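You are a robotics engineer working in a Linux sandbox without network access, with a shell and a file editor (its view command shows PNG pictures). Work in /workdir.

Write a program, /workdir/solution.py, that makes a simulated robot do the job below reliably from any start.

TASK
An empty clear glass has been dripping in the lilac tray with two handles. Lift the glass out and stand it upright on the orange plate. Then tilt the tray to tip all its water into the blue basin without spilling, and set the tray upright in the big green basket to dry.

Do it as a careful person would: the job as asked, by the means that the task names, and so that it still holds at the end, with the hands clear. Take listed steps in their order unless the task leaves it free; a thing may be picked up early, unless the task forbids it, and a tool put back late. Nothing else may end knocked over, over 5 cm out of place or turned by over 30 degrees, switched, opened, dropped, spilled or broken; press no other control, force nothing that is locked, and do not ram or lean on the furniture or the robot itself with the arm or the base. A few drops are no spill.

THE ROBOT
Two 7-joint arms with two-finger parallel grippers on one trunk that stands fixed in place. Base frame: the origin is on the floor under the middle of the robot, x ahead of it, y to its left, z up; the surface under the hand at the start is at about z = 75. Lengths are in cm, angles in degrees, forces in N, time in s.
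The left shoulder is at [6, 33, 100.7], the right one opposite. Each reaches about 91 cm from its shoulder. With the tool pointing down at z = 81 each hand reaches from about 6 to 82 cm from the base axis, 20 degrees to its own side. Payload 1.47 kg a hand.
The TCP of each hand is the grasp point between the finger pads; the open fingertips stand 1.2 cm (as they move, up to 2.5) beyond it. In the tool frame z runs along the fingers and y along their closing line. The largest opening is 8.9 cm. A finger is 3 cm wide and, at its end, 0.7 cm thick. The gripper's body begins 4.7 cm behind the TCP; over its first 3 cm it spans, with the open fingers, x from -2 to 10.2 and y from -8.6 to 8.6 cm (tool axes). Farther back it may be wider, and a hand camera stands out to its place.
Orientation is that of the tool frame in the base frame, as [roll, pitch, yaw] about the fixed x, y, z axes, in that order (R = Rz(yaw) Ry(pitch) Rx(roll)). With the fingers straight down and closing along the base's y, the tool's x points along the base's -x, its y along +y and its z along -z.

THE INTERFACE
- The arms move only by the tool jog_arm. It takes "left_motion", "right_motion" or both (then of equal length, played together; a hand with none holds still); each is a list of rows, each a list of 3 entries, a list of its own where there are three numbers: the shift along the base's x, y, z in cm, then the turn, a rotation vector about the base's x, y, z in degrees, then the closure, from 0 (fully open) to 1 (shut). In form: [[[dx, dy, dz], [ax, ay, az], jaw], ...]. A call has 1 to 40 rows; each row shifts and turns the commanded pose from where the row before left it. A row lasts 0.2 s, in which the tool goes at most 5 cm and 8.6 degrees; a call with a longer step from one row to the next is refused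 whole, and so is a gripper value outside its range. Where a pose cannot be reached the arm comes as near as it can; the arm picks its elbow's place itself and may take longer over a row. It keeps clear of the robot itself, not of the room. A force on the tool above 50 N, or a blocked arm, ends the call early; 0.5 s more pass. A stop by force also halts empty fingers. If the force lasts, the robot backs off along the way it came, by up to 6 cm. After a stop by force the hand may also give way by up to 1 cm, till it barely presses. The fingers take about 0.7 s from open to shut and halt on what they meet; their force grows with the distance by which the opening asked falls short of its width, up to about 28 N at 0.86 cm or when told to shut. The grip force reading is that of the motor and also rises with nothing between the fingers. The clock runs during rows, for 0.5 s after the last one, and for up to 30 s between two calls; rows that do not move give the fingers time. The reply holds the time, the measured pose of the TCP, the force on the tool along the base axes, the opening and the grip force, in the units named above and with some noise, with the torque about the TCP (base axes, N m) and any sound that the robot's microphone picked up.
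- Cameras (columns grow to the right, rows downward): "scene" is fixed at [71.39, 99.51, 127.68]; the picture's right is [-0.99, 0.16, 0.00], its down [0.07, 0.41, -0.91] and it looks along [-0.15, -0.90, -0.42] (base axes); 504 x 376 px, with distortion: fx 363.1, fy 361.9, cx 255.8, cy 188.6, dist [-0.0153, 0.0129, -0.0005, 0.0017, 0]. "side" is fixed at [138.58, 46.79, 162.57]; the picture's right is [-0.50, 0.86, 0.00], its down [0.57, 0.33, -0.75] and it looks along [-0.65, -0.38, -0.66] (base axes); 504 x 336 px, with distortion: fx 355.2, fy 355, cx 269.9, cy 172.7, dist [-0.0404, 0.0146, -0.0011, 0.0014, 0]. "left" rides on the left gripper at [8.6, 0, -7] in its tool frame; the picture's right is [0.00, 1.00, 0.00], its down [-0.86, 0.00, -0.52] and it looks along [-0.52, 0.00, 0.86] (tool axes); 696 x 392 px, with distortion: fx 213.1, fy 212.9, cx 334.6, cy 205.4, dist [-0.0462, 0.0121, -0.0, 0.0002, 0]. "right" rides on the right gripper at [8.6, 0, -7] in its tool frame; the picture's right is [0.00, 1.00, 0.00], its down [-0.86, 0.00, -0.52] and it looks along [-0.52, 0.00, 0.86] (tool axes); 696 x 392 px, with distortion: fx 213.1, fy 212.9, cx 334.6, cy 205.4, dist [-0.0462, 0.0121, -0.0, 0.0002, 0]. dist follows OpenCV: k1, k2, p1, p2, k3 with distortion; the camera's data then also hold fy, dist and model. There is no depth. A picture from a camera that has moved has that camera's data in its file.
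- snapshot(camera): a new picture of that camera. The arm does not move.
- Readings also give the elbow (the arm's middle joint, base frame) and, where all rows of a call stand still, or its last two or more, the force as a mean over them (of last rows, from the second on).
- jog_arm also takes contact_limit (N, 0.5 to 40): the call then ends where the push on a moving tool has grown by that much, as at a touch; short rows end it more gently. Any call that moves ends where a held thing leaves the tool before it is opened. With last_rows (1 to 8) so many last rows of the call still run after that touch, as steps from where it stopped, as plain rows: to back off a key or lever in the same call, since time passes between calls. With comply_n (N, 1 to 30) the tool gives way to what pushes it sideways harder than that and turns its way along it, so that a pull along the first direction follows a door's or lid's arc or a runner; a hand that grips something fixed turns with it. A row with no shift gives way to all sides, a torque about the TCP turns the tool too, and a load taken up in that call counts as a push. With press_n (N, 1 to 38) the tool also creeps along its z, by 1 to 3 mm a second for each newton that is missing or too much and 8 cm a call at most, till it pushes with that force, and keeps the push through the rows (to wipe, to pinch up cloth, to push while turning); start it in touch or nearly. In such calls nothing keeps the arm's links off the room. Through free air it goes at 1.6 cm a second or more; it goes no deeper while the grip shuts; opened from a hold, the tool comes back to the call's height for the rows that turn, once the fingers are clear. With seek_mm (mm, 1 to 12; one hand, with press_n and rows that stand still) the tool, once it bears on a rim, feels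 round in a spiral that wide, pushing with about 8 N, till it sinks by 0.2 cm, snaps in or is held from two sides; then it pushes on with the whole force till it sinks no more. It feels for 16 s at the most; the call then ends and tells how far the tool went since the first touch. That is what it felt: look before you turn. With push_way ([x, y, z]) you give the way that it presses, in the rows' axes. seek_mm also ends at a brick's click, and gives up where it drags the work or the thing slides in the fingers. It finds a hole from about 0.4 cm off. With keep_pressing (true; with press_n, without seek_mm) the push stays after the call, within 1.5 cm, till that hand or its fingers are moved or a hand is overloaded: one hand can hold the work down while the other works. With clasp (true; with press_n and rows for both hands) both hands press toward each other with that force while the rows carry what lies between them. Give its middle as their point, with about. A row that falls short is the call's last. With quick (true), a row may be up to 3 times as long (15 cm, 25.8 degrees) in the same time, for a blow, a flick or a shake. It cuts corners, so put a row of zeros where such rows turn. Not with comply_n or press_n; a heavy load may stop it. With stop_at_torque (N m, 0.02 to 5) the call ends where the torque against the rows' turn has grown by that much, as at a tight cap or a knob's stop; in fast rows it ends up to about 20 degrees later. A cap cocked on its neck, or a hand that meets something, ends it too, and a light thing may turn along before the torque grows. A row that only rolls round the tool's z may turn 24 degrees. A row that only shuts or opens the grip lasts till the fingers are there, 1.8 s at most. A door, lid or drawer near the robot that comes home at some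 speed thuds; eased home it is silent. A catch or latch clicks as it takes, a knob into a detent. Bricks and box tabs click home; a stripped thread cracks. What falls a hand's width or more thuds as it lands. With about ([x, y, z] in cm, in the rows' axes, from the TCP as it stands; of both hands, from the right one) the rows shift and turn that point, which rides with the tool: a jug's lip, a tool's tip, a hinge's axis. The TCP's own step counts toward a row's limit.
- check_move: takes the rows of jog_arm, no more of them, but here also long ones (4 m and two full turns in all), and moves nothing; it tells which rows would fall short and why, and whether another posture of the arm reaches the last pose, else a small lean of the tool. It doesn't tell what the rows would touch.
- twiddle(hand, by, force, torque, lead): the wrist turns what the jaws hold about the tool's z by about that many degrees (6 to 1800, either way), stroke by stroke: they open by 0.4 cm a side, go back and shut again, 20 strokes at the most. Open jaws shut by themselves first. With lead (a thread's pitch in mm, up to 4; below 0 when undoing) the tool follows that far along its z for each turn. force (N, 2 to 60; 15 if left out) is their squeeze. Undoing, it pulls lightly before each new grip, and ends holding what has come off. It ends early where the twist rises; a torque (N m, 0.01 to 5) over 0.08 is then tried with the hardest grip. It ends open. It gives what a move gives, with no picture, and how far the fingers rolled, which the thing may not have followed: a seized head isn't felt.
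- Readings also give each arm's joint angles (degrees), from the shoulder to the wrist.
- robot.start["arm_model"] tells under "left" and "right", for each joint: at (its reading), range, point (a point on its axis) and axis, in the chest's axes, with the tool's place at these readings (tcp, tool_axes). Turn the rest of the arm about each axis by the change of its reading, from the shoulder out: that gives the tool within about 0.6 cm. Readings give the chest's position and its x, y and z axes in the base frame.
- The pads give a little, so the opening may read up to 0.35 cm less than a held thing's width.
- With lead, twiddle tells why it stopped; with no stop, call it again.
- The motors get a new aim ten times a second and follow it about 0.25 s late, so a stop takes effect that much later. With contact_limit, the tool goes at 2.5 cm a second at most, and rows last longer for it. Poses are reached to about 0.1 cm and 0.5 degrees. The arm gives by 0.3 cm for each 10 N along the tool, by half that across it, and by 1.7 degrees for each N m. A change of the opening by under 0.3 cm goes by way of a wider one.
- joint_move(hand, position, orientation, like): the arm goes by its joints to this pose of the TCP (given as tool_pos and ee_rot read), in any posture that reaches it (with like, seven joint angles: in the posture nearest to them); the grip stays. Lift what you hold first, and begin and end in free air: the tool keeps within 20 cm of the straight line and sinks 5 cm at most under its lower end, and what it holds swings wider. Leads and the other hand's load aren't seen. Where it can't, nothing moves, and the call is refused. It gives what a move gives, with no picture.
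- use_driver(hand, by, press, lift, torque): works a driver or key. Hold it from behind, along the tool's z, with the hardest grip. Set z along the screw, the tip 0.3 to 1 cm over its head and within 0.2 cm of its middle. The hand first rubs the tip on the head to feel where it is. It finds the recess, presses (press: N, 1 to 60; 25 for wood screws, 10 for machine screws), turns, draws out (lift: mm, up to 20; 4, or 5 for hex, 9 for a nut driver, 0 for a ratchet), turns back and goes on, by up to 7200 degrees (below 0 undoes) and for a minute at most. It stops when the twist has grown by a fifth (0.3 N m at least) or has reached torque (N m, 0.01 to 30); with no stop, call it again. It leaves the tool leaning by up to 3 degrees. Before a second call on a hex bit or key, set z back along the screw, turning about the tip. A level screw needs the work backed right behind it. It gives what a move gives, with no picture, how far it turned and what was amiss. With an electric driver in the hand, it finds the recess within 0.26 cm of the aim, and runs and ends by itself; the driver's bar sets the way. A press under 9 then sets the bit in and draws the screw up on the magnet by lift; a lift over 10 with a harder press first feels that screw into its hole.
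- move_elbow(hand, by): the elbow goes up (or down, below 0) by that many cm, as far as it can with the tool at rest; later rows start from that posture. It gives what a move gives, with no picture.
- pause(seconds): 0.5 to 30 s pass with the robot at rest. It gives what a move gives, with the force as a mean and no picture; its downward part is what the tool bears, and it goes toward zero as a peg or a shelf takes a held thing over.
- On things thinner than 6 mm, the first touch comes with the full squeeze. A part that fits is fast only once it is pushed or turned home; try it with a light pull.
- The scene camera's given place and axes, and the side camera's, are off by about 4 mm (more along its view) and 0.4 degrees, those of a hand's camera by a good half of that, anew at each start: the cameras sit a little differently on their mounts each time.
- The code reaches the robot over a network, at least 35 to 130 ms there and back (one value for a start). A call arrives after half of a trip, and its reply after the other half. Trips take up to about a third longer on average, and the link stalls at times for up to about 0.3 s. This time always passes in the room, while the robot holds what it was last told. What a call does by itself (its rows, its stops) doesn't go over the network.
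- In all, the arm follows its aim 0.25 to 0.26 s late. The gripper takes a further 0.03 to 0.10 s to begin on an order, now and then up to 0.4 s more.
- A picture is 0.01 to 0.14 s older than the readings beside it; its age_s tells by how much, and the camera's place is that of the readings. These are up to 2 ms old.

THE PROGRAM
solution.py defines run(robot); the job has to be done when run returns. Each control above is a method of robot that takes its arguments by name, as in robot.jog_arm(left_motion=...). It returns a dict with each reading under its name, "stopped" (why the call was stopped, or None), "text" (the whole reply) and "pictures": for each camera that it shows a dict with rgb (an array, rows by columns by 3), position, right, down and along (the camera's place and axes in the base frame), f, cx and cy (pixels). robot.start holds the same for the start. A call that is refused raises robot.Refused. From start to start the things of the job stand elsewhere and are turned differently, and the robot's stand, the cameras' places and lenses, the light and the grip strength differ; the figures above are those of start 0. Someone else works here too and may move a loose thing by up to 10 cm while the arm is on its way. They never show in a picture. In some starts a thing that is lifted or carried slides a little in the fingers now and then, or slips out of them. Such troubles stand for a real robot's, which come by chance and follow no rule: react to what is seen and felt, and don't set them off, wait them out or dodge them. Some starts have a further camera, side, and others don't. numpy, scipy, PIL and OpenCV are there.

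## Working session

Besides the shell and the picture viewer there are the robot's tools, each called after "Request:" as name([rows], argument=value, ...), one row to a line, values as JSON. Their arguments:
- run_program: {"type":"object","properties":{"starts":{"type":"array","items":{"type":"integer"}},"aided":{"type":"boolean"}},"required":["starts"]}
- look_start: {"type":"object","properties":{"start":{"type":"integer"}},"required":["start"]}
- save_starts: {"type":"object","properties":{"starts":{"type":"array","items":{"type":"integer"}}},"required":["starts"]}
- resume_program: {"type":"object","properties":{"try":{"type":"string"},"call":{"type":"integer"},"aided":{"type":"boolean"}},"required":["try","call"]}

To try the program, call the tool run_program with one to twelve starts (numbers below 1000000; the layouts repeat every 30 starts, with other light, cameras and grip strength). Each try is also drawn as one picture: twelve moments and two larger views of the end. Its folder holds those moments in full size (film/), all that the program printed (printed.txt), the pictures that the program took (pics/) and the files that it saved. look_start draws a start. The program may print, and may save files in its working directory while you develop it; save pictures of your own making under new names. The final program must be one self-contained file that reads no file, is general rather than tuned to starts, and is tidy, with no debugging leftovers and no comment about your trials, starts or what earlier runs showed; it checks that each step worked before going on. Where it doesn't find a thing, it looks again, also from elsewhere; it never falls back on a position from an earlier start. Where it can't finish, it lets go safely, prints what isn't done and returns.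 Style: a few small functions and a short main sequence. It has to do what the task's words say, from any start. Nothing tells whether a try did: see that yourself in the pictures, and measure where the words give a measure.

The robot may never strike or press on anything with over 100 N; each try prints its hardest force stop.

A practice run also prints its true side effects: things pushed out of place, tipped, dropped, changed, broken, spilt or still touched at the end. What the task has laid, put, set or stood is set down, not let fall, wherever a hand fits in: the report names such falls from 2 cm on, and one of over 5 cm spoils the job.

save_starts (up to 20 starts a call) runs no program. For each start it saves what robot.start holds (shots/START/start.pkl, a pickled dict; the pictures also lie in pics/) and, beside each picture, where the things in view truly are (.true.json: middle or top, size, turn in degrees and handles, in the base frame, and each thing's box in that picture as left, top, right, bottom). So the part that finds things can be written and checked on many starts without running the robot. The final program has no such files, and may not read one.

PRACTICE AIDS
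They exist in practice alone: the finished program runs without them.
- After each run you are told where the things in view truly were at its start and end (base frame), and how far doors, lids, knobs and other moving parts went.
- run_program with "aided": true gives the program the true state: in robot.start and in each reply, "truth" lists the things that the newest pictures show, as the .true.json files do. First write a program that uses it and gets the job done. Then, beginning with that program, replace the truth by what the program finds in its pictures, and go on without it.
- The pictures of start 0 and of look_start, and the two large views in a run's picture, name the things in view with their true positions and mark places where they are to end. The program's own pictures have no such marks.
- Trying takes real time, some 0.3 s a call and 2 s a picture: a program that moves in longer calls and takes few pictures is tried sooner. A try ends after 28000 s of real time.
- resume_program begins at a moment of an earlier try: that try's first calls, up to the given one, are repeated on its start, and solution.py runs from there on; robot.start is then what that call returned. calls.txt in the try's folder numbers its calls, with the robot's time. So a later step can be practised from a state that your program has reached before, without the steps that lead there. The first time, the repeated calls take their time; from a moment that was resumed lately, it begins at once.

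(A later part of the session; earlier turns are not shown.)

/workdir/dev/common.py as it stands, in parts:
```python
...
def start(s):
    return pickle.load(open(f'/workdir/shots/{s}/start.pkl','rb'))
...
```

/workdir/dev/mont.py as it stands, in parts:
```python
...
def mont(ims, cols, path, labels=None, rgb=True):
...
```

```bash
cd /workdir; cat > dev/aided.py <<'E'
import numpy as np, pickle
from scipy.spatial.transform import Rotation as Rot

UP = np.array([0.0, 0.0, 1.0])
TABLE = 75.0
def turn(axis, degrees):
    return Rot.from_euler(axis, degrees, degrees=True).as_matrix()
def pose(place, axes=None):
    T = np.eye(4); T[:3, 3] = place
    if axes is not None: T[:3, :3] = axes
    return T
def apply(T, points):
    return np.asarray(points) @ T[:3, :3].T + T[:3, 3]
def shifted(T, by):
    return pose(T[:3, 3] + by, T[:3, :3])
def gap(A, B):
    return B[:3, 3] - A[:3, 3], Rot.from_matrix(B[:3, :3] @ A[:3, :3].T).as_rotvec(degrees=True)
def aim(heading, lean, roll=0.0):
    return turn('z', heading) @ turn('x', roll) @ turn('y', -lean) @ np.diag([1.0, -1.0, -1.0])
def yaw_of(T): return np.degrees(np.arctan2(T[1,0],T[0,0]))

LOG=[]
class Arm:
    def __init__(s, robot, side):
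        s.robot, s.side, s.jaw = robot, side, 0.0
        s.read(robot.start); s.target = s.pose
    def read(s, reply):
        s.reply = reply
        s.pose = pose(reply[s.side+'_tool_pos'], turn('xyz', reply[s.side+'_ee_rot']))
        s.width = reply[s.side+'_grip_width']
    def rows(s, path, step, swing):
        rows, here = [], s.target
        for goal in path:
            d, w = gap(here, goal)
            n = max(1, int(np.ceil(max(np.linalg.norm(d)/step, np.linalg.norm(w)/swing))))
            rows += [[(d/n).tolist(), (w/n).tolist(), s.jaw]]*n
            here = goal
        return rows
    def move(s, *path, step=3.5, swing=7.0, tag='', **k):
        rows = s.rows(path, step, swing)
        for i in range(0, len(rows), 40):
            s.read(s.robot.jog_arm(**{s.side+'_motion': rows[i:i+40]}, **k))
            if s.reply['stopped']: break
        d, w = map(np.linalg.norm, gap(s.pose, path[-1]))
        ok = not s.reply['stopped'] and d < 0.8 and w < 3
        s.target = path[-1] if ok else s.pose
        r=s.reply
        print('%5.1f'%r['t'], s.side[0], tag, s.pose[:3,3], 'err %.2f %.1f'%(d,w), 'F', r[s.side+'_ft_force'], 'w', s.width, 'q', np.round(r[s.side+'_joint angles']).astype(int).tolist(), (r['stopped'] or '')[:110], [l for l in r['text'].split('\n') if 'sound' in l or 'heard' in l or 'short' in l])
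        return ok
    def grip(s, jaw):
        s.jaw = jaw
        s.read(s.robot.jog_arm(**{s.side+'_motion': [[[0,0,0],[0,0,0],jaw]]}))
        print('   grip', s.width, s.reply[s.side+'_finger_force'])
    def weigh(s, t=2):
        s.read(s.robot.pause(seconds=t))
        print('   weigh', s.reply[s.side+'_ft_force'], s.reply[s.side+'_moment'], s.width)

STATE={}
def look(robot, arms, tag, *cams):
    for cam in cams:
        r = robot.snapshot(camera=cam)
        for t in r['truth']:
            old = STATE.get(t['name'])
            c = np.array(t.get('centre', t.get('top')))
            if old and t['name'] not in ('tumbler','deep tray') and np.linalg.norm(c-old.get('centre', old.get('top')))>.25: print('   MOVED', tag, t['name'], old.get('centre', old.get('top')), c, old['yaw'], t['yaw'])
            STATE[t['name']] = t
        LOG.append(dict(tag=tag, cam=cam, pic=r['pictures'][cam], truth=dict(STATE), poses={a.side:a.pose for a in arms}, widths={a.side:a.width for a in arms}))
    t=STATE['deep tray']; g=STATE['tumbler']
    print('   see', tag, 'glass', g['centre'], g['tilt'], 'tray', t['centre'], t['yaw'], t['tilt'])
def where(name):
    t=STATE[name]; c=t.get('centre', t.get('top'))
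    return pose([c[0],c[1],TABLE], turn('z', (t['yaw']+90)%180-90))

HAND=np.array([[sx*1.5,sy*3.0,z] for sx in(-1,1) for sy in(-1,1) for z in (2.5,-1.5)]+
 [[sx*1.3,sy*6.3,-4.5] for sx in(-1,1) for sy in(-1,1)]+
 [[a*np.sign(np.cos(t))*abs(np.cos(t))**p,b*np.sign(np.sin(t))*abs(np.sin(t))**p,z] for a,b,z,p in[(2.3,4.9,-4.7,.5),(2.8,5.2,-8,.5),(3.2,5,-11,.55),(3.6,4.6,-14,.6),(3.8,3.9,-16,1),(3.8,3.8,-18.5,1)] for t in np.arange(12)*np.pi/6]+
 [[-5.6,sy*1.5,z] for sy in(-1,1) for z in(-7.8,-12)]+[[10.8,sy*1.5,-8] for sy in(-1,1)])
def rr(p,hx,hy,r):
    qx=np.abs(p[...,0])-hx+r; qy=np.abs(p[...,1])-hy+r
    return np.hypot(np.maximum(qx,0),np.maximum(qy,0))+np.minimum(np.maximum(qx,qy),0)-r
def room(P,B):
    p=apply(np.linalg.inv(B),P); h=np.clip(p[...,2],.7,16.6)-.7
    d=-rr(p,13.4+.235*h,20.5+.28*h,4+.1*h)
    up=np.maximum(p[...,2]-16.6,0)
    return np.where(up>0,np.hypot(np.where(d>0,d,np.minimum(d+2.2,0)),up),d)
t=np.arange(24)*np.pi/12
def sq(h,n): return np.stack([h*np.sign(np.cos(t))*abs(np.cos(t))**(2/n),h*np.sign(np.sin(t))*abs(np.sin(t))**(2/n)],-1)
TRAY=np.vstack([np.c_[sq(9.4,6),np.full(24,0)],np.c_[sq(11,6),np.full(24,5.4)],[[sx*12.1,sy*3.75,6] for sx in(-1,1) for sy in(-1,1)]])
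SH=np.array([6,33,100.7])
def plan(B,hold):
    best=(-9,)
    a,b=np.meshgrid(np.arange(-4,4.1,.25),np.arange(-9,9.1,1)); off=np.stack([a.ravel(),b.ravel(),0*a.ravel()+.7],-1)
    C=apply(B,off)
    for az in range(-75,30,5):
        G=pose([0,0,0],turn('z',az))@hold; H=G[:3,:3]; tcp=C+G[:3,3]
        ct=room(C[:,None]+TRAY@turn('z',az).T,B).min(1)
        ch=room(tcp[:,None]+HAND@H.T,B).min(1)
        p7=tcp-24.7*H[:,2]; e=SH-p7; e-=np.outer(e@H[:,2],H[:,2]); e/=np.linalg.norm(e,axis=1)[:,None]
        W=p7+7.6*e; cr=64.9-np.linalg.norm(W-SH,axis=1)
        side=np.cross(e,H[:,2])
        cw=np.min([room(W+k*side,B) for k in(-3,0,3)],0)-4.6
        cw=np.minimum(cw,room(p7+3.5*H[:,2]+3.5*e,B)-3.2)
        m=np.min([ct,ch,3*cr,cw],0); s=np.minimum(m,2.5)-.04*np.linalg.norm(off[:,:2],axis=1)-.003*abs(az)
        i=s.argmax()
        if s[i]>best[0]: best=(s[i],pose(C[i],turn('z',az)),np.round([az,*off[i,:2],ct[i],ch[i],cr[i],cw[i]],1))
    print('   plan', best[2])
    return best[1]

def run(robot):
    try: job(robot)
    finally: pickle.dump(LOG, open('log.pkl','wb'))

def job(robot):
    L, R = Arm(robot,'left'), Arm(robot,'right'); A=(L,R)
    for t in robot.start['truth']: STATE[t['name']]=t
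    print('START glass', STATE['tumbler']['centre'])
    L.move(pose([45,36,114], aim(-60,40)), tag='park'); look(robot,A,'park','left')
    G=aim(65,20); u=turn('z',65)[:,0]
    for attempt in range(3):
        g=where('tumbler')[:3,3]
        R.move(pose(g-5.7*u+[0,0,21],G), tag='over'); look(robot,A,'over','right')
        g=where('tumbler')[:3,3]; at=pose(g+.7*u+[0,0,7.2],G)
        R.move(shifted(at,[0,0,5.8]), tag='near'); look(robot,A,'near','right')
        if np.linalg.norm(where('tumbler')[:3,3]-g)>.2: continue
        R.move(at, step=.5, contact_limit=4, tag='down'); look(robot,A,'down','right')
        R.grip(.3)
        if R.width>7 and R.move(shifted(at,[0,0,9.5]), step=1.5, tag='lift') and R.width>7:
            look(robot,A,'lift','right')
            p=where('deep plate')[:3,3]; h=np.degrees(np.arctan2(p[1]+33,p[0]-6))+15; v=turn('z',h)[:,0]
            if R.move(pose(p+.7*v+[0,0,16.7],aim(h,20)), step=2.5, tag='carry'): break
        look(robot,A,'lost','right'); R.grip(0); R.move(shifted(R.pose,[0,0,8]))
    look(robot,A,'plate','right')
    p=where('deep plate')[:3,3]; at=pose(p+.7*v+[0,0,7.2],aim(h,20))
    R.move(shifted(at,[0,0,9.5]), shifted(at,[0,0,3]), step=2, tag='lower'); look(robot,A,'plate2','right')
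    R.move(shifted(at,[0,0,-1.5]), step=.25, contact_limit=3, tag='set'); R.weigh(1); look(robot,A,'set','right')
    R.grip(0)
    R.move(shifted(at,[0,0,7]), pose(p-5.7*v+[0,0,21],aim(h,20)), step=2, tag='off'); look(robot,A,'stood','right')
    R.move(pose([52,-26,116],aim(55,65)), tag='watch'); look(robot,A,'watch','right')
    L.move(pose([70,28,114], aim(0,45)), tag='basket'); look(robot,A,'basket','left')
    hold=pose([0,-10.15,4.6],aim(0,30,13))
    L.jaw=.5
    for attempt in range(3):
        T=where('deep tray')@pose([0,0,0],turn('z',-90))
        L.move(shifted(T@hold,[0,0,20]), tag='tray'); look(robot,A,'tray','left')
        T=where('deep tray')@pose([0,0,0],turn('z',-90))
        L.move(T@pose([0,-1.5,7])@hold, tag='tray2'); look(robot,A,'tray2','left')
        if np.linalg.norm(where('deep tray')[:3,3]-T[:3,3])>.3: continue
        L.move(T@hold, step=.5, contact_limit=4, tag='down'); L.weigh(2)
        L.grip(1)
        if L.move(T@pose([0,-1,3])@hold, T@pose([0,-5,14])@hold, T@pose([0,-5,20])@hold, step=1.5, tag='lift') and L.width>.8: break
        look(robot,A,'lost','left','right'); L.grip(.5)
    L.weigh(2); look(robot,A,'held','left','right','scene')
    b=where('rinsing basin')[:3,3]
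    way=np.degrees(np.arctan2(b[1]-33,b[0]-6))+75
    def pouring(b, tip, high):
        d=turn('z',way)
        return pose(b-2.5*d[:,0]+[0,0,10.6+high], d@turn('y',tip)@turn('z',-45))@pose([-8.75,-8.75,-6.1])@hold
    L.move(pouring(b,0,15.5), step=2.5, swing=6, tag='basin'); look(robot,A,'basin','left','right','scene')
    b=where('rinsing basin')[:3,3]
    def at(tip): return pouring(b,tip,np.interp(tip,[0,30,60,105],[10,5,3.5,3]))
    L.move(at(0), *[at(a) for a in [4,8,12,16,20]+list(range(23,65,3))+list(range(66,107,5))], step=2.5, swing=6, tag='pour'); L.weigh(3)
    look(robot,A,'poured','left','right','scene')
    L.move(*[at(a) for a in range(98,10,-7)], pouring(b,0,15.5), tag='back'); L.weigh(2)
    P=plan(where('basket'),hold)
    out=P[:3,3]-SH; out[2]=0; out/=np.linalg.norm(out)
    L.move(shifted(P@hold,-3*out+[0,0,19.5]), tag='above'); look(robot,A,'above','left','right','scene')
    P=plan(where('basket'),hold)
    L.move(shifted(P@hold,-3*out+[0,0,19.5]), shifted(P@hold,-1*out+[0,0,11]), shifted(P@hold,[0,0,4]), step=1, contact_limit=5, tag='in'); look(robot,A,'in','left')
    L.move(shifted(P@hold,[0,0,-1.5]), step=.25, contact_limit=3, tag='set'); L.weigh(1); look(robot,A,'down','left')
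    L.grip(.68)
    S=L.target
    L.move(shifted(S,[0,0,5]), shifted(S,-3*out+[0,0,16]), step=1, tag='out'); look(robot,A,'out','left')
    L.move(pose(P[:3,3]*[1,1,0]-14*out+[0,0,106], aim(0,45)), tag='done'); look(robot,A,'done','left')
E
cp dev/aided.py solution.py
```

```text
(no output)
```

Request:
run_program(starts=[0], aided=true)

```text
start 0: the program ran to its end; ended at 103 s after 62 calls; force stops 0; side effects: none; picture: runs/007_start0/film.png
truly, at the start (base frame, cm): tumbler middle [55.0, -3.0, 80.0], turned -90.0 degrees; deep plate middle [65.0, -41.7, 76.5], turned -38.0 degrees; deep tray middle [55.0, -3.0, 78.1], turned 0.0 degrees; rinsing basin middle [52.7, 35.0, 80.3], turned -89.0 degrees; basket top [93.5, 27.9, 75.7], turned 175.0 degrees; enamel mug middle [40.0, -36.5, 79.0], turned -90.0 degrees
truly, at the end (base frame, cm): tumbler middle [65.0, -41.6, 80.0], turned -148.0 degrees; deep plate middle [65.0, -41.7, 76.5], turned -38.0 degrees; deep tray middle [93.7, 30.2, 78.8], turned 65.0 degrees; rinsing basin middle [52.7, 35.0, 80.3], turned -89.0 degrees; basket top [93.5, 27.9, 75.7], turned 175.0 degrees; dish basket middle [93.5, 27.9, 83.3], turned 175.0 degrees; enamel mug middle [40.0, -36.5, 79.0], turned -90.0 degrees
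err 0.30 0.3 F [-0.9, -0.5, 0.2] w 4.49 q [40, -6, -1, 130, 31, 31, -78]  []
   see tray glass [65.0, -41.6, 80.0] 0 tray [55.0, -3.0, 78.1] 0.0 0
 40.0 l tray2 [43.58 -2.86 86.47] err 0.30 0.3 F [0.1, -0.1, 0.5] w 4.49 q [42, 7, 3, 136, 61, 14, -106]  []
   see tray2 glass [65.0, -41.6, 80.0] 0 tray [55.0, -3.0, 78.1] 0.0 0
 43.7 l down [44.97 -2.94 79.42] err 0.22 0.2 F [0.5, 0.7, 0.1] w 4.49 q [40, 20, 5, 129, 84, 11, -130]  []
   weigh [0.0, 0.5, 0.1] [-0.03, 0.03, 0.0] 4.49
   grip 1.37 27.7
 51.1 l lift [39.91 -2.82 99.49] err 0.22 0.5 F [-0.6, 0.7, -1.5] w 1.44 q [40, -13, 3, 137, 30, 30, -73]  []
   weigh [-0.3, -0.2, -3.1] [0.01, 0.25, -0.01] 1.44
   see held glass [65.0, -41.6, 80.0] 0 tray [49.7, -2.8, 97.2] 0.0 6
 58.7 l basin [55.08 12.02 99.35] err 0.32 0.8 F [-0.8, -0.6, -2.6] w 1.39 q [-6, 14, 46, 105, -45, 74, 85]  []
   see basin glass [65.0, -41.6, 80.0] 0 tray [49.8, 20.3, 97.0] 123.0 6
 65.8 l pour [ 60.26  35.03 107.52] err 0.41 0.6 F [0.7, 0.6, -0.8] w 1.39 q [-48, 32, 28, 84, 55, 99, 15]  []
   weigh [-0.2, 0.2, -0.3] [0.05, -0.1, -0.01] 1.39
   see poured glass [65.0, -41.6, 80.0] 0 tray [52.6, 32.5, 101.5] -171.0 110
 74.8 l back [55.19 12.03 99.46] err 0.33 0.2 F [0.7, 0.4, -0.8] w 1.39 q [-2, 13, 42, 104, -44, 74, 84]  []
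   weigh [0.3, -0.7, -1.3] [-0.08, -0.07, 0.0] 1.39
   plan [-25.   -0.2   2.    1.6   1.1   0.4   1.5]
 81.2 l above [86.51 20.85 99.85] err 0.38 0.3 F [0.1, -0.8, -0.8] w 1.39 q [-7, 61, 45, 41, -48, 57, -5]  []
   see above glass [65.0, -41.6, 80.0] 0 tray [90.6, 29.7, 97.5] 65.0 6
   plan [-25.   -0.2   2.    1.6   1.1   0.4   1.5]
 89.7 l in [89.26 20.78 84.14] err 0.21 0.3 F [0.3, 0.1, -0.9] w 1.39 q [-2, 78, 38, 33, -49, 45, -5]  []
   see in glass [65.0, -41.6, 80.0] 0 tray [93.4, 29.7, 81.9] 65.0 5
 94.0 l set [89.31 20.79 80.12] err 1.33 0.7 F [-0.7, 0.5, 2.3] w 1.39 q [-1, 82, 36, 31, -50, 42, -4] stopped in row 19 (left hand): the force on the tool changed by as much as was asked; the commanded pose now l []
   weigh [0.0, 1.0, -0.7] [0.08, -0.18, 0.01] 1.39
   see down glass [65.0, -41.6, 80.0] 0 tray [93.6, 29.9, 78.8] 65.0 0
   grip 2.77 0.1
100.6 l out [86.26 21.02 96.12] err 0.13 0.5 F [0.8, 0.5, -0.3] w 2.77 q [-9, 58, 39, 51, -45, 49, -2]  []
   see out glass [65.0, -41.6, 80.0] 0 tray [93.7, 30.2, 78.8] 65.0 0
102.5 l done [ 79.29  30.4  105.97] err 0.15 0.5 F [-0.6, -0.3, 0.4] w 2.77 q [-33, 30, 43, 90, -42, 26, 29]  []
   see done glass [65.0, -41.6, 80.0] 0 tray [93.7, 30.2, 78.8] 65.0 0
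```

View /workdir/runs/007_start0/film.png

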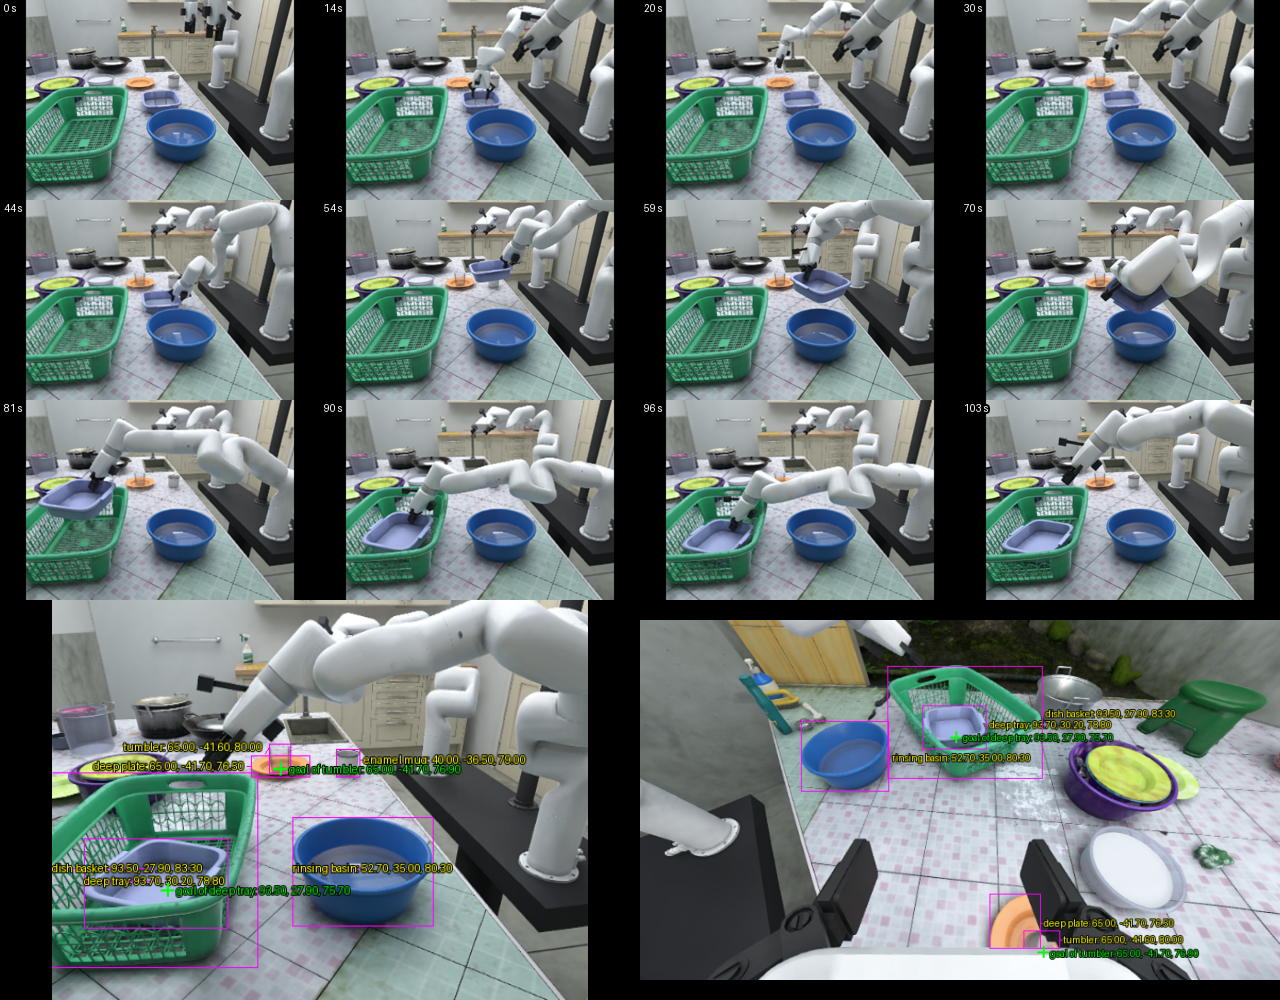

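```bash
cd /workdir/dev; cat > showlog.py <<'E'
import sys
from common import *; from mont import *
run=sys.argv[1]; cols=int(sys.argv[2]); sc=float(sys.argv[3]); tags=sys.argv[4:]
LOG=pickle.load(open(glob.glob(f'/workdir/runs/{run}*/log.pkl')[0],'rb'))
E=[e for e in LOG if not tags or e['tag'] in tags or e['tag']+':'+e['cam'] in tags]
mont([cv2.resize(e['pic']['rgb'],None,fx=sc,fy=sc,interpolation=cv2.INTER_AREA if sc<1 else cv2.INTER_CUBIC) for e in E],cols,'/workdir/dev/v/m1.png',[e['tag']+':'+e['cam'] for e in E])
E
python3 showlog.py 007 4 0.66 park watch basket tray held:left held:right basin:left basin:right poured:left poured:right above:left above:right in out done stood
```

```text
(no output)
```

View /workdir/dev/v/m1.png

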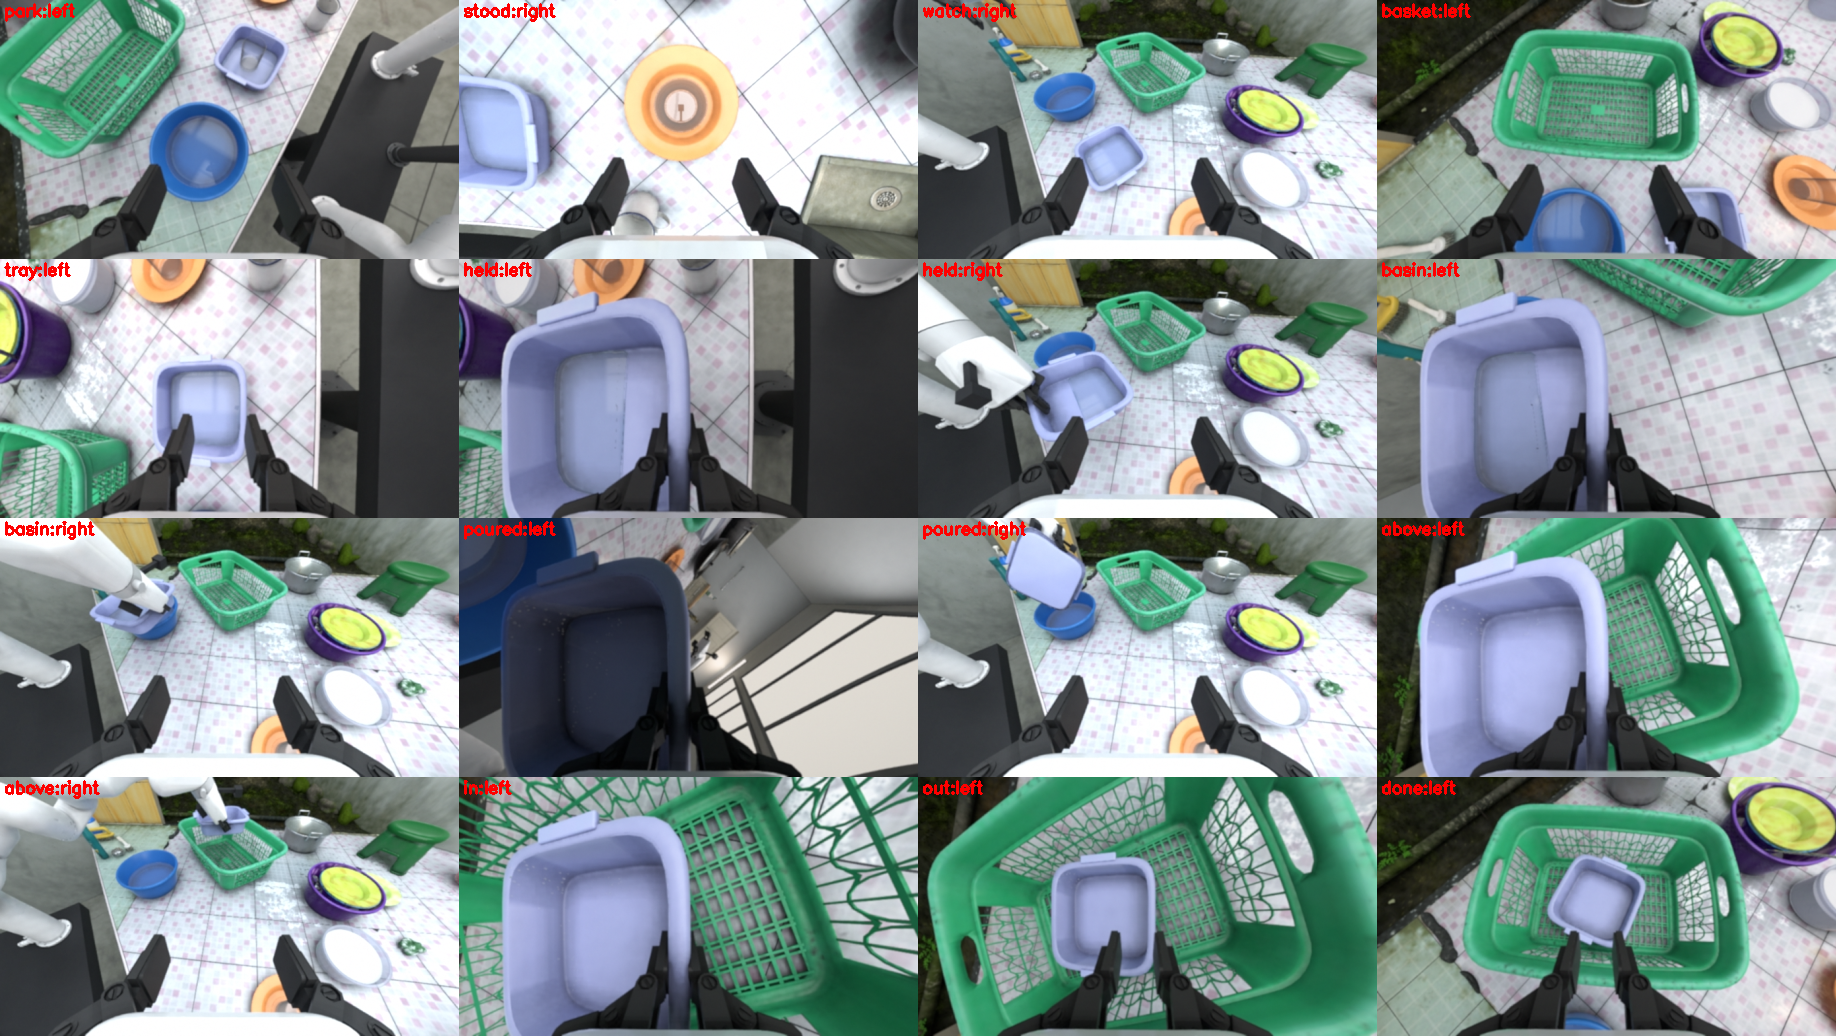

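```bash
cd /workdir; python3 - <<'E'
s=open('dev/aided.py').read()
s=s.replace("""    try: job(robot)
    finally: pickle.dump(LOG, open('log.pkl','wb'))""","""    import contextlib
    LOG.clear(); STATE.clear()
    try:
        with open('trace.txt','w') as f, contextlib.redirect_stdout(f): job(robot)
    finally: pickle.dump(LOG, open('log.pkl','wb'))""")
s=s.replace("    print('START glass', STATE['tumbler']['centre'])","    print('START glass', STATE['tumbler']['centre'])\n    for c,p in robot.start['pictures'].items(): LOG.append(dict(tag='start',cam=c,pic=p,truth=dict(STATE),poses={a.side:a.pose for a in A},widths={a.side:a.width for a in A}))")
s=s.replace("look(robot,A,'held','left','right','scene')","look(robot,A,'held','left','right')").replace("look(robot,A,'poured','left','right','scene')","look(robot,A,'poured','right')").replace("look(robot,A,'above','left','right','scene')","look(robot,A,'above','left','right')")
open('dev/aided.py','w').write(s)
E
cp dev/aided.py solution.py
```

```text
(no output)
```

Request:
run_program(starts=[1,2,3,4,5,6,7,8,9,10,11,12], aided=true)

```text
start 1: the program ran to its end; ended at 101 s after 58 calls; force stops 0; side effects: none; picture: runs/008_start1/film.png
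truly, at the start (base frame, cm): tumbler middle [60.0, -3.0, 80.0], turned -90.0 degrees; deep plate middle [64.9, -34.7, 76.5], turned 168.0 degrees; deep tray middle [60.0, -3.0, 78.1], turned 0.0 degrees; rinsing basin middle [49.3, 35.2, 80.3], turned 48.0 degrees; basket top [90.0, 20.0, 75.7], turned 0.0 degrees
truly, at the end (base frame, cm): tumbler middle [64.8, -34.7, 80.0], turned -141.0 degrees; deep plate middle [64.9, -34.7, 76.5], turned 168.0 degrees; deep tray middle [90.1, 25.2, 78.8], turned 75.0 degrees; rinsing basin middle [49.3, 35.2, 80.3], turned 48.0 degrees; basket top [90.0, 20.0, 75.7], turned 0.0 degrees; dish basket middle [90.0, 20.0, 83.3], turned 0.0 degrees; enamel mug middle [45.0, -36.5, 79.0], turned -90.0 degrees

start 2: the program ran to its end; ended at 108 s after 58 calls; force stops 0; side effects: none; picture: runs/008_start2/film.png
truly, at the start (base frame, cm): tumbler middle [55.0, 2.0, 80.0], turned -90.0 degrees; deep plate middle [70.8, -37.4, 76.5], turned -90.0 degrees; deep tray middle [55.0, 2.0, 78.1], turned 0.0 degrees; rinsing basin middle [41.2, 40.8, 80.3], turned -157.0 degrees; basket top [85.0, 25.0, 75.7], turned 0.0 degrees
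truly, at the end (base frame, cm): tumbler middle [70.9, -37.5, 80.0], turned -144.0 degrees; deep plate middle [70.8, -37.4, 76.5], turned -90.0 degrees; deep tray middle [84.9, 25.4, 78.8], turned 74.0 degrees; rinsing basin middle [41.2, 40.8, 80.3], turned -157.0 degrees; basket top [85.0, 25.0, 75.7], turned 0.0 degrees; dish basket middle [85.0, 25.0, 83.3], turned 0.0 degrees; enamel mug middle [40.0, -31.5, 79.0], turned -90.0 degrees

start 3: the program ran to its end; ended at 101 s after 58 calls; force stops 0; side effects: none; picture: runs/008_start3/film.png
truly, at the start (base frame, cm): tumbler middle [55.0, 7.0, 80.0], turned -90.0 degrees; deep plate middle [63.0, -33.3, 76.5], turned 101.0 degrees; deep tray middle [55.0, 7.0, 78.1], turned 0.0 degrees; rinsing basin middle [41.0, 45.1, 80.3], turned 157.0 degrees; basket top [85.0, 30.0, 75.7], turned 0.0 degrees; enamel mug middle [40.0, -26.5, 79.0], turned -90.0 degrees
truly, at the end (base frame, cm): tumbler middle [63.0, -33.4, 80.0], turned -140.0 degrees; deep plate middle [63.0, -33.3, 76.5], turned 101.0 degrees; deep tray middle [85.0, 30.2, 78.8], turned 75.0 degrees; rinsing basin middle [41.0, 45.1, 80.3], turned 157.0 degrees; basket top [85.0, 30.0, 75.7], turned 0.0 degrees; dish basket middle [85.0, 30.0, 83.3], turned 0.0 degrees; enamel mug middle [40.0, -26.5, 79.0], turned -90.0 degrees

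start 4: the program ran to its end; ended at 106 s after 58 calls; force stops 0; side effects: none; picture: runs/008_start4/film.png
truly, at the start (base frame, cm): tumbler middle [55.0, -3.0, 80.0], turned -90.0 degrees; deep plate middle [65.2, -37.0, 76.5], turned 81.0 degrees; deep tray middle [55.0, -3.0, 78.1], turned 0.0 degrees; rinsing basin middle [43.5, 35.8, 80.3], turned 53.0 degrees; basket top [87.7, 37.5, 75.7], turned 180.0 degrees
truly, at the end (base frame, cm): tumbler middle [65.2, -37.0, 80.0], turned -144.0 degrees; deep plate middle [65.2, -37.0, 76.5], turned 81.0 degrees; deep tray middle [87.5, 37.7, 78.8], turned 75.0 degrees; rinsing basin middle [43.5, 35.8, 80.3], turned 53.0 degrees; basket top [87.7, 37.5, 75.7], turned 180.0 degrees; dish basket middle [87.7, 37.5, 83.3], turned 180.0 degrees; enamel mug middle [40.0, -36.5, 79.0], turned -90.0 degrees

start 5: the program ran to its end; ended at 100 s after 58 calls; force stops 0; side effects: none; picture: runs/008_start5/film.png
truly, at the start (base frame, cm): tumbler middle [55.0, -3.0, 80.0], turned -90.0 degrees; deep plate middle [63.7, -35.5, 76.5], turned 166.0 degrees; deep tray middle [55.0, -3.0, 78.1], turned 0.0 degrees; rinsing basin middle [39.1, 31.3, 80.3], turned -89.0 degrees; basket top [85.0, 20.0, 75.7], turned 0.0 degrees
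truly, at the end (base frame, cm): tumbler middle [63.8, -35.6, 80.0], turned -143.0 degrees; deep plate middle [63.7, -35.5, 76.5], turned 166.0 degrees; deep tray middle [84.9, 20.1, 78.8], turned 74.0 degrees; rinsing basin middle [39.1, 31.3, 80.3], turned -89.0 degrees; basket top [85.0, 20.0, 75.7], turned 0.0 degrees; dish basket middle [85.0, 20.0, 83.3], turned 0.0 degrees; enamel mug middle [40.0, -36.5, 79.0], turned -90.0 degrees

start 6: the program ran to its end; ended at 106 s after 58 calls; force stops 0; side effects: none; picture: runs/008_start6/film.png
truly, at the start (base frame, cm): tumbler middle [55.0, -3.0, 80.0], turned -90.0 degrees; deep plate middle [57.3, -39.9, 76.5], turned -179.0 degrees; deep tray middle [55.0, -3.0, 78.1], turned 0.0 degrees; rinsing basin middle [40.5, 30.9, 80.3], turned -107.0 degrees; basket top [88.1, 35.8, 75.7], turned 93.0 degrees
truly, at the end (base frame, cm): tumbler middle [57.3, -39.8, 80.0], turned -147.0 degrees; deep plate middle [57.3, -39.9, 76.5], turned -179.0 degrees; deep tray middle [90.4, 36.3, 78.8], turned 15.0 degrees; rinsing basin middle [40.5, 30.9, 80.3], turned -107.0 degrees; basket top [88.1, 35.8, 75.7], turned 92.0 degrees; dish basket middle [88.1, 35.8, 83.3], turned 92.0 degrees; enamel mug middle [40.0, -36.5, 79.0], turned -90.0 degrees

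start 7: the program ran to its end; ended at 126 s after 81 calls; force stops 0; side effects: glass tipped; spare plate was pushed out of place; glass was dropped, not set down; picture: runs/008_start7/film.png
truly, at the start (base frame, cm): tumbler middle [55.0, -3.0, 80.0], turned -90.0 degrees; deep plate middle [66.7, -34.4, 76.5], turned -35.0 degrees; deep tray middle [55.0, -3.0, 78.1], turned 0.0 degrees; rinsing basin middle [43.6, 39.6, 80.3], turned 81.0 degrees; basket top [85.0, 20.0, 75.7], turned 0.0 degrees
truly, at the end (base frame, cm): tumbler middle [67.4, -21.1, 78.8], turned -152.0 degrees; deep plate middle [67.3, -40.0, 76.5], turned -36.0 degrees; deep tray middle [84.7, 20.3, 78.8], turned 74.0 degrees; rinsing basin middle [43.6, 39.6, 80.3], turned 81.0 degrees; basket top [85.0, 20.0, 75.7], turned 0.0 degrees; dish basket middle [85.0, 20.0, 83.3], turned 0.0 degrees; enamel mug middle [40.0, -36.5, 79.0], turned -90.0 degrees

start 8: the program ran to its end; ended at 104 s after 58 calls; force stops 0; side effects: none; picture: runs/008_start8/film.png
truly, at the start (base frame, cm): tumbler middle [55.0, -3.0, 80.0], turned -90.0 degrees; deep plate middle [63.2, -43.4, 76.5], turned 99.0 degrees; deep tray middle [55.0, -3.0, 78.1], turned 0.0 degrees; rinsing basin middle [42.6, 33.8, 80.3], turned 123.0 degrees; basket top [92.4, 23.4, 75.7], turned 7.0 degrees; enamel mug middle [40.0, -36.5, 79.0], turned -90.0 degrees
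truly, at the end (base frame, cm): tumbler middle [63.2, -43.4, 80.0], turned -150.0 degrees; deep plate middle [63.2, -43.4, 76.5], turned 99.0 degrees; deep tray middle [91.6, 31.5, 78.8], turned 75.0 degrees; rinsing basin middle [42.6, 33.8, 80.3], turned 123.0 degrees; basket top [92.4, 23.4, 75.7], turned 7.0 degrees; dish basket middle [92.4, 23.4, 83.3], turned 7.0 degrees; enamel mug middle [40.0, -36.5, 79.0], turned -90.0 degrees

start 9: the program ran to its end; ended at 101 s after 58 calls; force stops 0; side effects: none; picture: runs/008_start9/film.png
truly, at the start (base frame, cm): tumbler middle [55.0, 2.0, 80.0], turned -90.0 degrees; deep plate middle [63.9, -30.0, 76.5], turned -47.0 degrees; deep tray middle [55.0, 2.0, 78.1], turned 0.0 degrees; rinsing basin middle [50.1, 35.4, 80.3], turned -177.0 degrees; basket top [85.0, 25.0, 75.7], turned 0.0 degrees
truly, at the end (base frame, cm): tumbler middle [64.4, -30.0, 80.0], turned -137.0 degrees; deep plate middle [63.9, -30.0, 76.5], turned -47.0 degrees; deep tray middle [85.0, 25.0, 78.8], turned 74.0 degrees; rinsing basin middle [50.1, 35.4, 80.3], turned -177.0 degrees; basket top [85.0, 25.0, 75.7], turned 0.0 degrees; dish basket middle [85.0, 25.0, 83.3], turned 0.0 degrees; enamel mug middle [40.0, -31.5, 79.0], turned -90.0 degrees

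start 10: the program ran to its end; ended at 101 s after 58 calls; force stops 0; side effects: none; picture: runs/008_start10/film.png
truly, at the start (base frame, cm): tumbler middle [60.0, 7.0, 80.0], turned -90.0 degrees; deep plate middle [70.7, -34.9, 76.5], turned 101.0 degrees; deep tray middle [60.0, 7.0, 78.1], turned 0.0 degrees; rinsing basin middle [51.2, 44.5, 80.3], turned -3.0 degrees; basket top [90.0, 30.0, 75.7], turned 0.0 degrees
truly, at the end (base frame, cm): tumbler middle [70.6, -34.7, 80.0], turned -142.0 degrees; deep plate middle [70.7, -34.9, 76.5], turned 101.0 degrees; deep tray middle [89.8, 30.2, 78.8], turned 75.0 degrees; rinsing basin middle [51.2, 44.5, 80.3], turned -3.0 degrees; basket top [90.0, 30.0, 75.7], turned 0.0 degrees; dish basket middle [90.0, 30.0, 83.3], turned 0.0 degrees; enamel mug middle [45.0, -26.5, 79.0], turned -90.0 degrees

start 11: the program ran to its end; ended at 97 s after 58 calls; force stops 0; side effects: none; picture: runs/008_start11/film.png
truly, at the start (base frame, cm): tumbler middle [55.0, -3.0, 80.0], turned -90.0 degrees; deep plate middle [66.3, -31.7, 76.5], turned 15.0 degrees; deep tray middle [55.0, -3.0, 78.1], turned 0.0 degrees; rinsing basin middle [43.4, 33.6, 80.3], turned 150.0 degrees; basket top [85.0, 20.0, 75.7], turned 0.0 degrees
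truly, at the end (base frame, cm): tumbler middle [66.5, -31.7, 80.0], turned -138.0 degrees; deep plate middle [66.3, -31.7, 76.5], turned 15.0 degrees; deep tray middle [84.9, 20.0, 78.8], turned 75.0 degrees; rinsing basin middle [43.4, 33.6, 80.3], turned 150.0 degrees; basket top [85.2, 20.0, 75.7], turned 0.0 degrees; dish basket middle [85.2, 20.0, 83.3], turned 0.0 degrees; enamel mug middle [40.0, -36.5, 79.0], turned -90.0 degrees

start 12: the program ran to its end; ended at 107 s after 58 calls; force stops 0; side effects: none; picture: runs/008_start12/film.png
truly, at the start (base frame, cm): tumbler middle [55.0, 2.0, 80.0], turned -90.0 degrees; deep plate middle [61.1, -26.7, 76.5], turned 83.0 degrees; deep tray middle [55.0, 2.0, 78.1], turned 0.0 degrees; rinsing basin middle [42.8, 36.0, 80.3], turned -173.0 degrees; basket top [85.0, 25.0, 75.7], turned 0.0 degrees; enamel mug middle [40.0, -31.5, 79.0], turned -90.0 degrees
truly, at the end (base frame, cm): tumbler middle [61.1, -26.6, 80.0], turned -133.0 degrees; deep plate middle [61.1, -26.7, 76.5], turned 83.0 degrees; deep tray middle [85.0, 25.0, 78.8], turned 74.0 degrees; rinsing basin middle [42.8, 36.0, 80.3], turned -173.0 degrees; basket top [85.0, 25.0, 75.7], turned 0.0 degrees; dish basket middle [85.0, 25.0, 83.3], turned 0.0 degrees; enamel mug middle [40.0, -31.5, 79.0], turned -90.0 degrees
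```

```bash
cd /workdir/runs; head -42 008_start7/trace.txt | sed 's/ q \[[^]]*\]//; s/tray \[.*//' | cut -c1-190; grep -h MOVED 008*/trace.txt; for s in 1 2 3 4 5 6 7 8 9 10 11 12; do echo -n "$s: "; grep "see \(lift\|plate \|plate2\|set\)" 008_start$s/trace.txt | sed 's/tray.*//; s/see//; s/glass \[[^,]*,[^,]*,//' | tr -d '\n' | tr -s ' '; grep "see \(held\|basin\|poured\|above\|in \|down\)" 008_start$s/trace.txt | tail -6| awk '{printf " %s %s", $2,$NF}'; grep " l lift" 008_start$s/trace.txt | sed 's/.* w \([0-9.]*\).*/ w \1/'; done
```

```text
START glass [55.0, -3.0, 80.0]
  4.2 l park [ 45.09  35.93 113.96] err 0.12 0.2 F [-0.1, -0.3, -0.1] w 8.91  []
   see park glass [55.0, -3.0, 80.0] 0 
  8.5 r over [52.76 -8.07 95.89] err 0.22 0.3 F [0.8, -0.3, 0.3] w 8.9  []
   see over glass [55.0, -3.0, 80.0] 0 
 10.0 r near [55.42 -2.17 87.9 ] err 0.25 0.2 F [-0.6, 1.2, -0.6] w 8.9  []
   see near glass [55.0, -3.0, 80.0] 0 
 13.2 r down [55.31 -2.3  82.27] err 0.10 0.1 F [0.8, 0.7, 0.4] w 8.9  []
   see down glass [55.0, -3.0, 80.0] 0 
   grip 7.74 27.3
 16.5 r lift [55.27 -2.31 91.67] err 0.07 0.2 F [0.3, -0.2, -2.3] w 7.74  []
   see lift glass [54.9, -3.0, 89.5] 0 
 19.4 r carry [ 63.52 -23.93  91.53] err 11.01 17.0 F [-1.1, -0.7, -0.1] w 6.22 stopped in row 11 (right hand): the held thing left the tool; the commanded pose is now the measured one []
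   MOVED lost deep plate [66.7, -34.4, 76.5] [ 67.3 -40.   76.6] -35.0 -36.0
   see lost glass [67.7, -21.9, 78.8] 87 
   grip 8.86 0.1
 21.7 r  [ 63.46 -23.27  99.55] err 0.34 0.1 F [0.4, 0.0, 0.0] w 8.86  []
 23.5 r over [ 65.19 -26.57  95.99] err 0.51 0.3 F [0.5, -0.4, -0.1] w 8.86  []
   see over glass [68.1, -21.6, 78.8] 87 
 25.0 r near [ 68.48 -20.54  88.18] err 0.47 0.3 F [-0.3, -0.3, -0.3] w 8.86  []
   see near glass [68.1, -21.6, 78.8] 87 
 28.1 r down [ 68.41 -20.42  83.47] err 1.38 0.4 F [0.1, -0.3, 0.7] w 8.86 stopped in row 12 (right hand): the force on the tool changed by as much as was asked; the commanded pose now  []
   see down glass [68.1, -21.7, 78.7] 87 
   grip 6.36 4.4
   see lost glass [68.0, -21.5, 78.7] 87 
   grip 8.88 0.0
 32.2 r  [ 68.51 -20.42  92.37] err 0.21 0.4 F [-0.2, 0.1, -0.2] w 8.88  []
 33.6 r over [ 65.62 -26.7   96.11] err 0.12 0.4 F [1.6, -0.4, 1.1] w 8.88  []
   see over glass [67.9, -21.5, 78.8] 87 
 35.1 r near [ 68.42 -21.09  88.03] err 0.32 0.5 F [-0.5, 0.4, -0.3] w 8.88  []
   see near glass [67.9, -21.5, 78.8] 87 
 38.1 r down [ 68.21 -20.95  83.68] err 1.48 0.4 F [0.7, 0.4, 0.3] w 8.88 stopped in row 12 (right hand): the force on the tool changed by as much as was asked; the commanded pose now  []
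   see down glass [67.9, -21.6, 78.7] 87 
   grip 6.32 3.4
   see lost glass [67.2, -21.2, 78.7] 87 
   grip 8.88 0.1
 42.2 r  [ 68.12 -21.45  92.39] err 0.47 0.6 F [-0.2, -0.3, -0.1] w 8.88  []
   see plate glass [67.4, -21.1, 78.8] 87 
 45.7 r lower [ 67.92 -39.85  85.12] err 0.10 0.4 F [1.2, 0.8, 0.5] w 8.88  []
   see plate2 glass [67.4, -21.1, 78.8] 87 
 50.1 r set [ 67.96 -39.87  80.72] err 0.05 0.5 F [1.1, -0.8, -0.3] w 8.88  []
   weigh [0.1, -0.4, 0.1] [-0.03, -0.02, 0.0] 8.88
   MOVED lost deep plate [66.7, -34.4, 76.5] [ 67.3 -40.   76.6] -35.0 -36.0
1:  lift 89.6] 0 plate 89.5] 0 plate2 82.9] 0 set 80.0] 0  held 6 basin 7 poured 111 above 7 in 7 down 0 w 1.39
2:  lift 89.4] 0 plate 89.5] 0 plate2 83.1] 0 set 80.0] 0  held 8 basin 8 poured 112 above 8 in 8 down 0 w 1.37
3:  lift 89.6] 0 plate 89.5] 0 plate2 83.1] 0 set 80.0] 0  held 7 basin 7 poured 111 above 7 in 7 down 0 w 1.39
4:  lift 89.6] 0 plate 89.4] 0 plate2 83.1] 0 set 80.0] 0  held 6 basin 7 poured 111 above 6 in 6 down 0 w 1.37
5:  lift 89.5] 0 plate 89.5] 0 plate2 83.1] 0 set 80.0] 0  held 8 basin 8 poured 112 above 8 in 8 down 0 w 1.36
6:  lift 89.6] 0 plate 89.5] 0 plate2 83.0] 0 set 80.0] 0  held 6 basin 7 poured 111 above 8 in 7 down 0 w 1.39
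7:  lift 89.5] 0 plate 78.8] 87 plate2 78.8] 87 set 78.8] 87  held 5 basin 8 poured 110 above 8 in 8 down 0 w 1.4
8:  lift 89.6] 0 plate 89.6] 0 plate2 83.0] 0 set 80.0] 0  held 7 basin 7 poured 111 above 7 in 7 down 0 w 1.4
9:  lift 89.3] 0 plate 89.2] 6 plate2 82.7] 6 set 80.3] 6  held 6 basin 7 poured 111 above 7 in 6 down 0 w 1.39
10:  lift 89.5] 0 plate 89.5] 0 plate2 83.0] 0 set 80.0] 0  held 6 basin 7 poured 111 above 7 in 7 down 0 w 1.39
11:  lift 89.6] 0 plate 89.2] 7 plate2 82.6] 6 set 80.3] 6  held 10 basin 12 poured 111 above 12 in 10 down 0 w 1.35
12:  lift 89.4] 0 plate 89.4] 0 plate2 82.8] 0 set 80.0] 0  held 7 basin 7 poured 111 above 7 in 7 down 0 w 1.41
```

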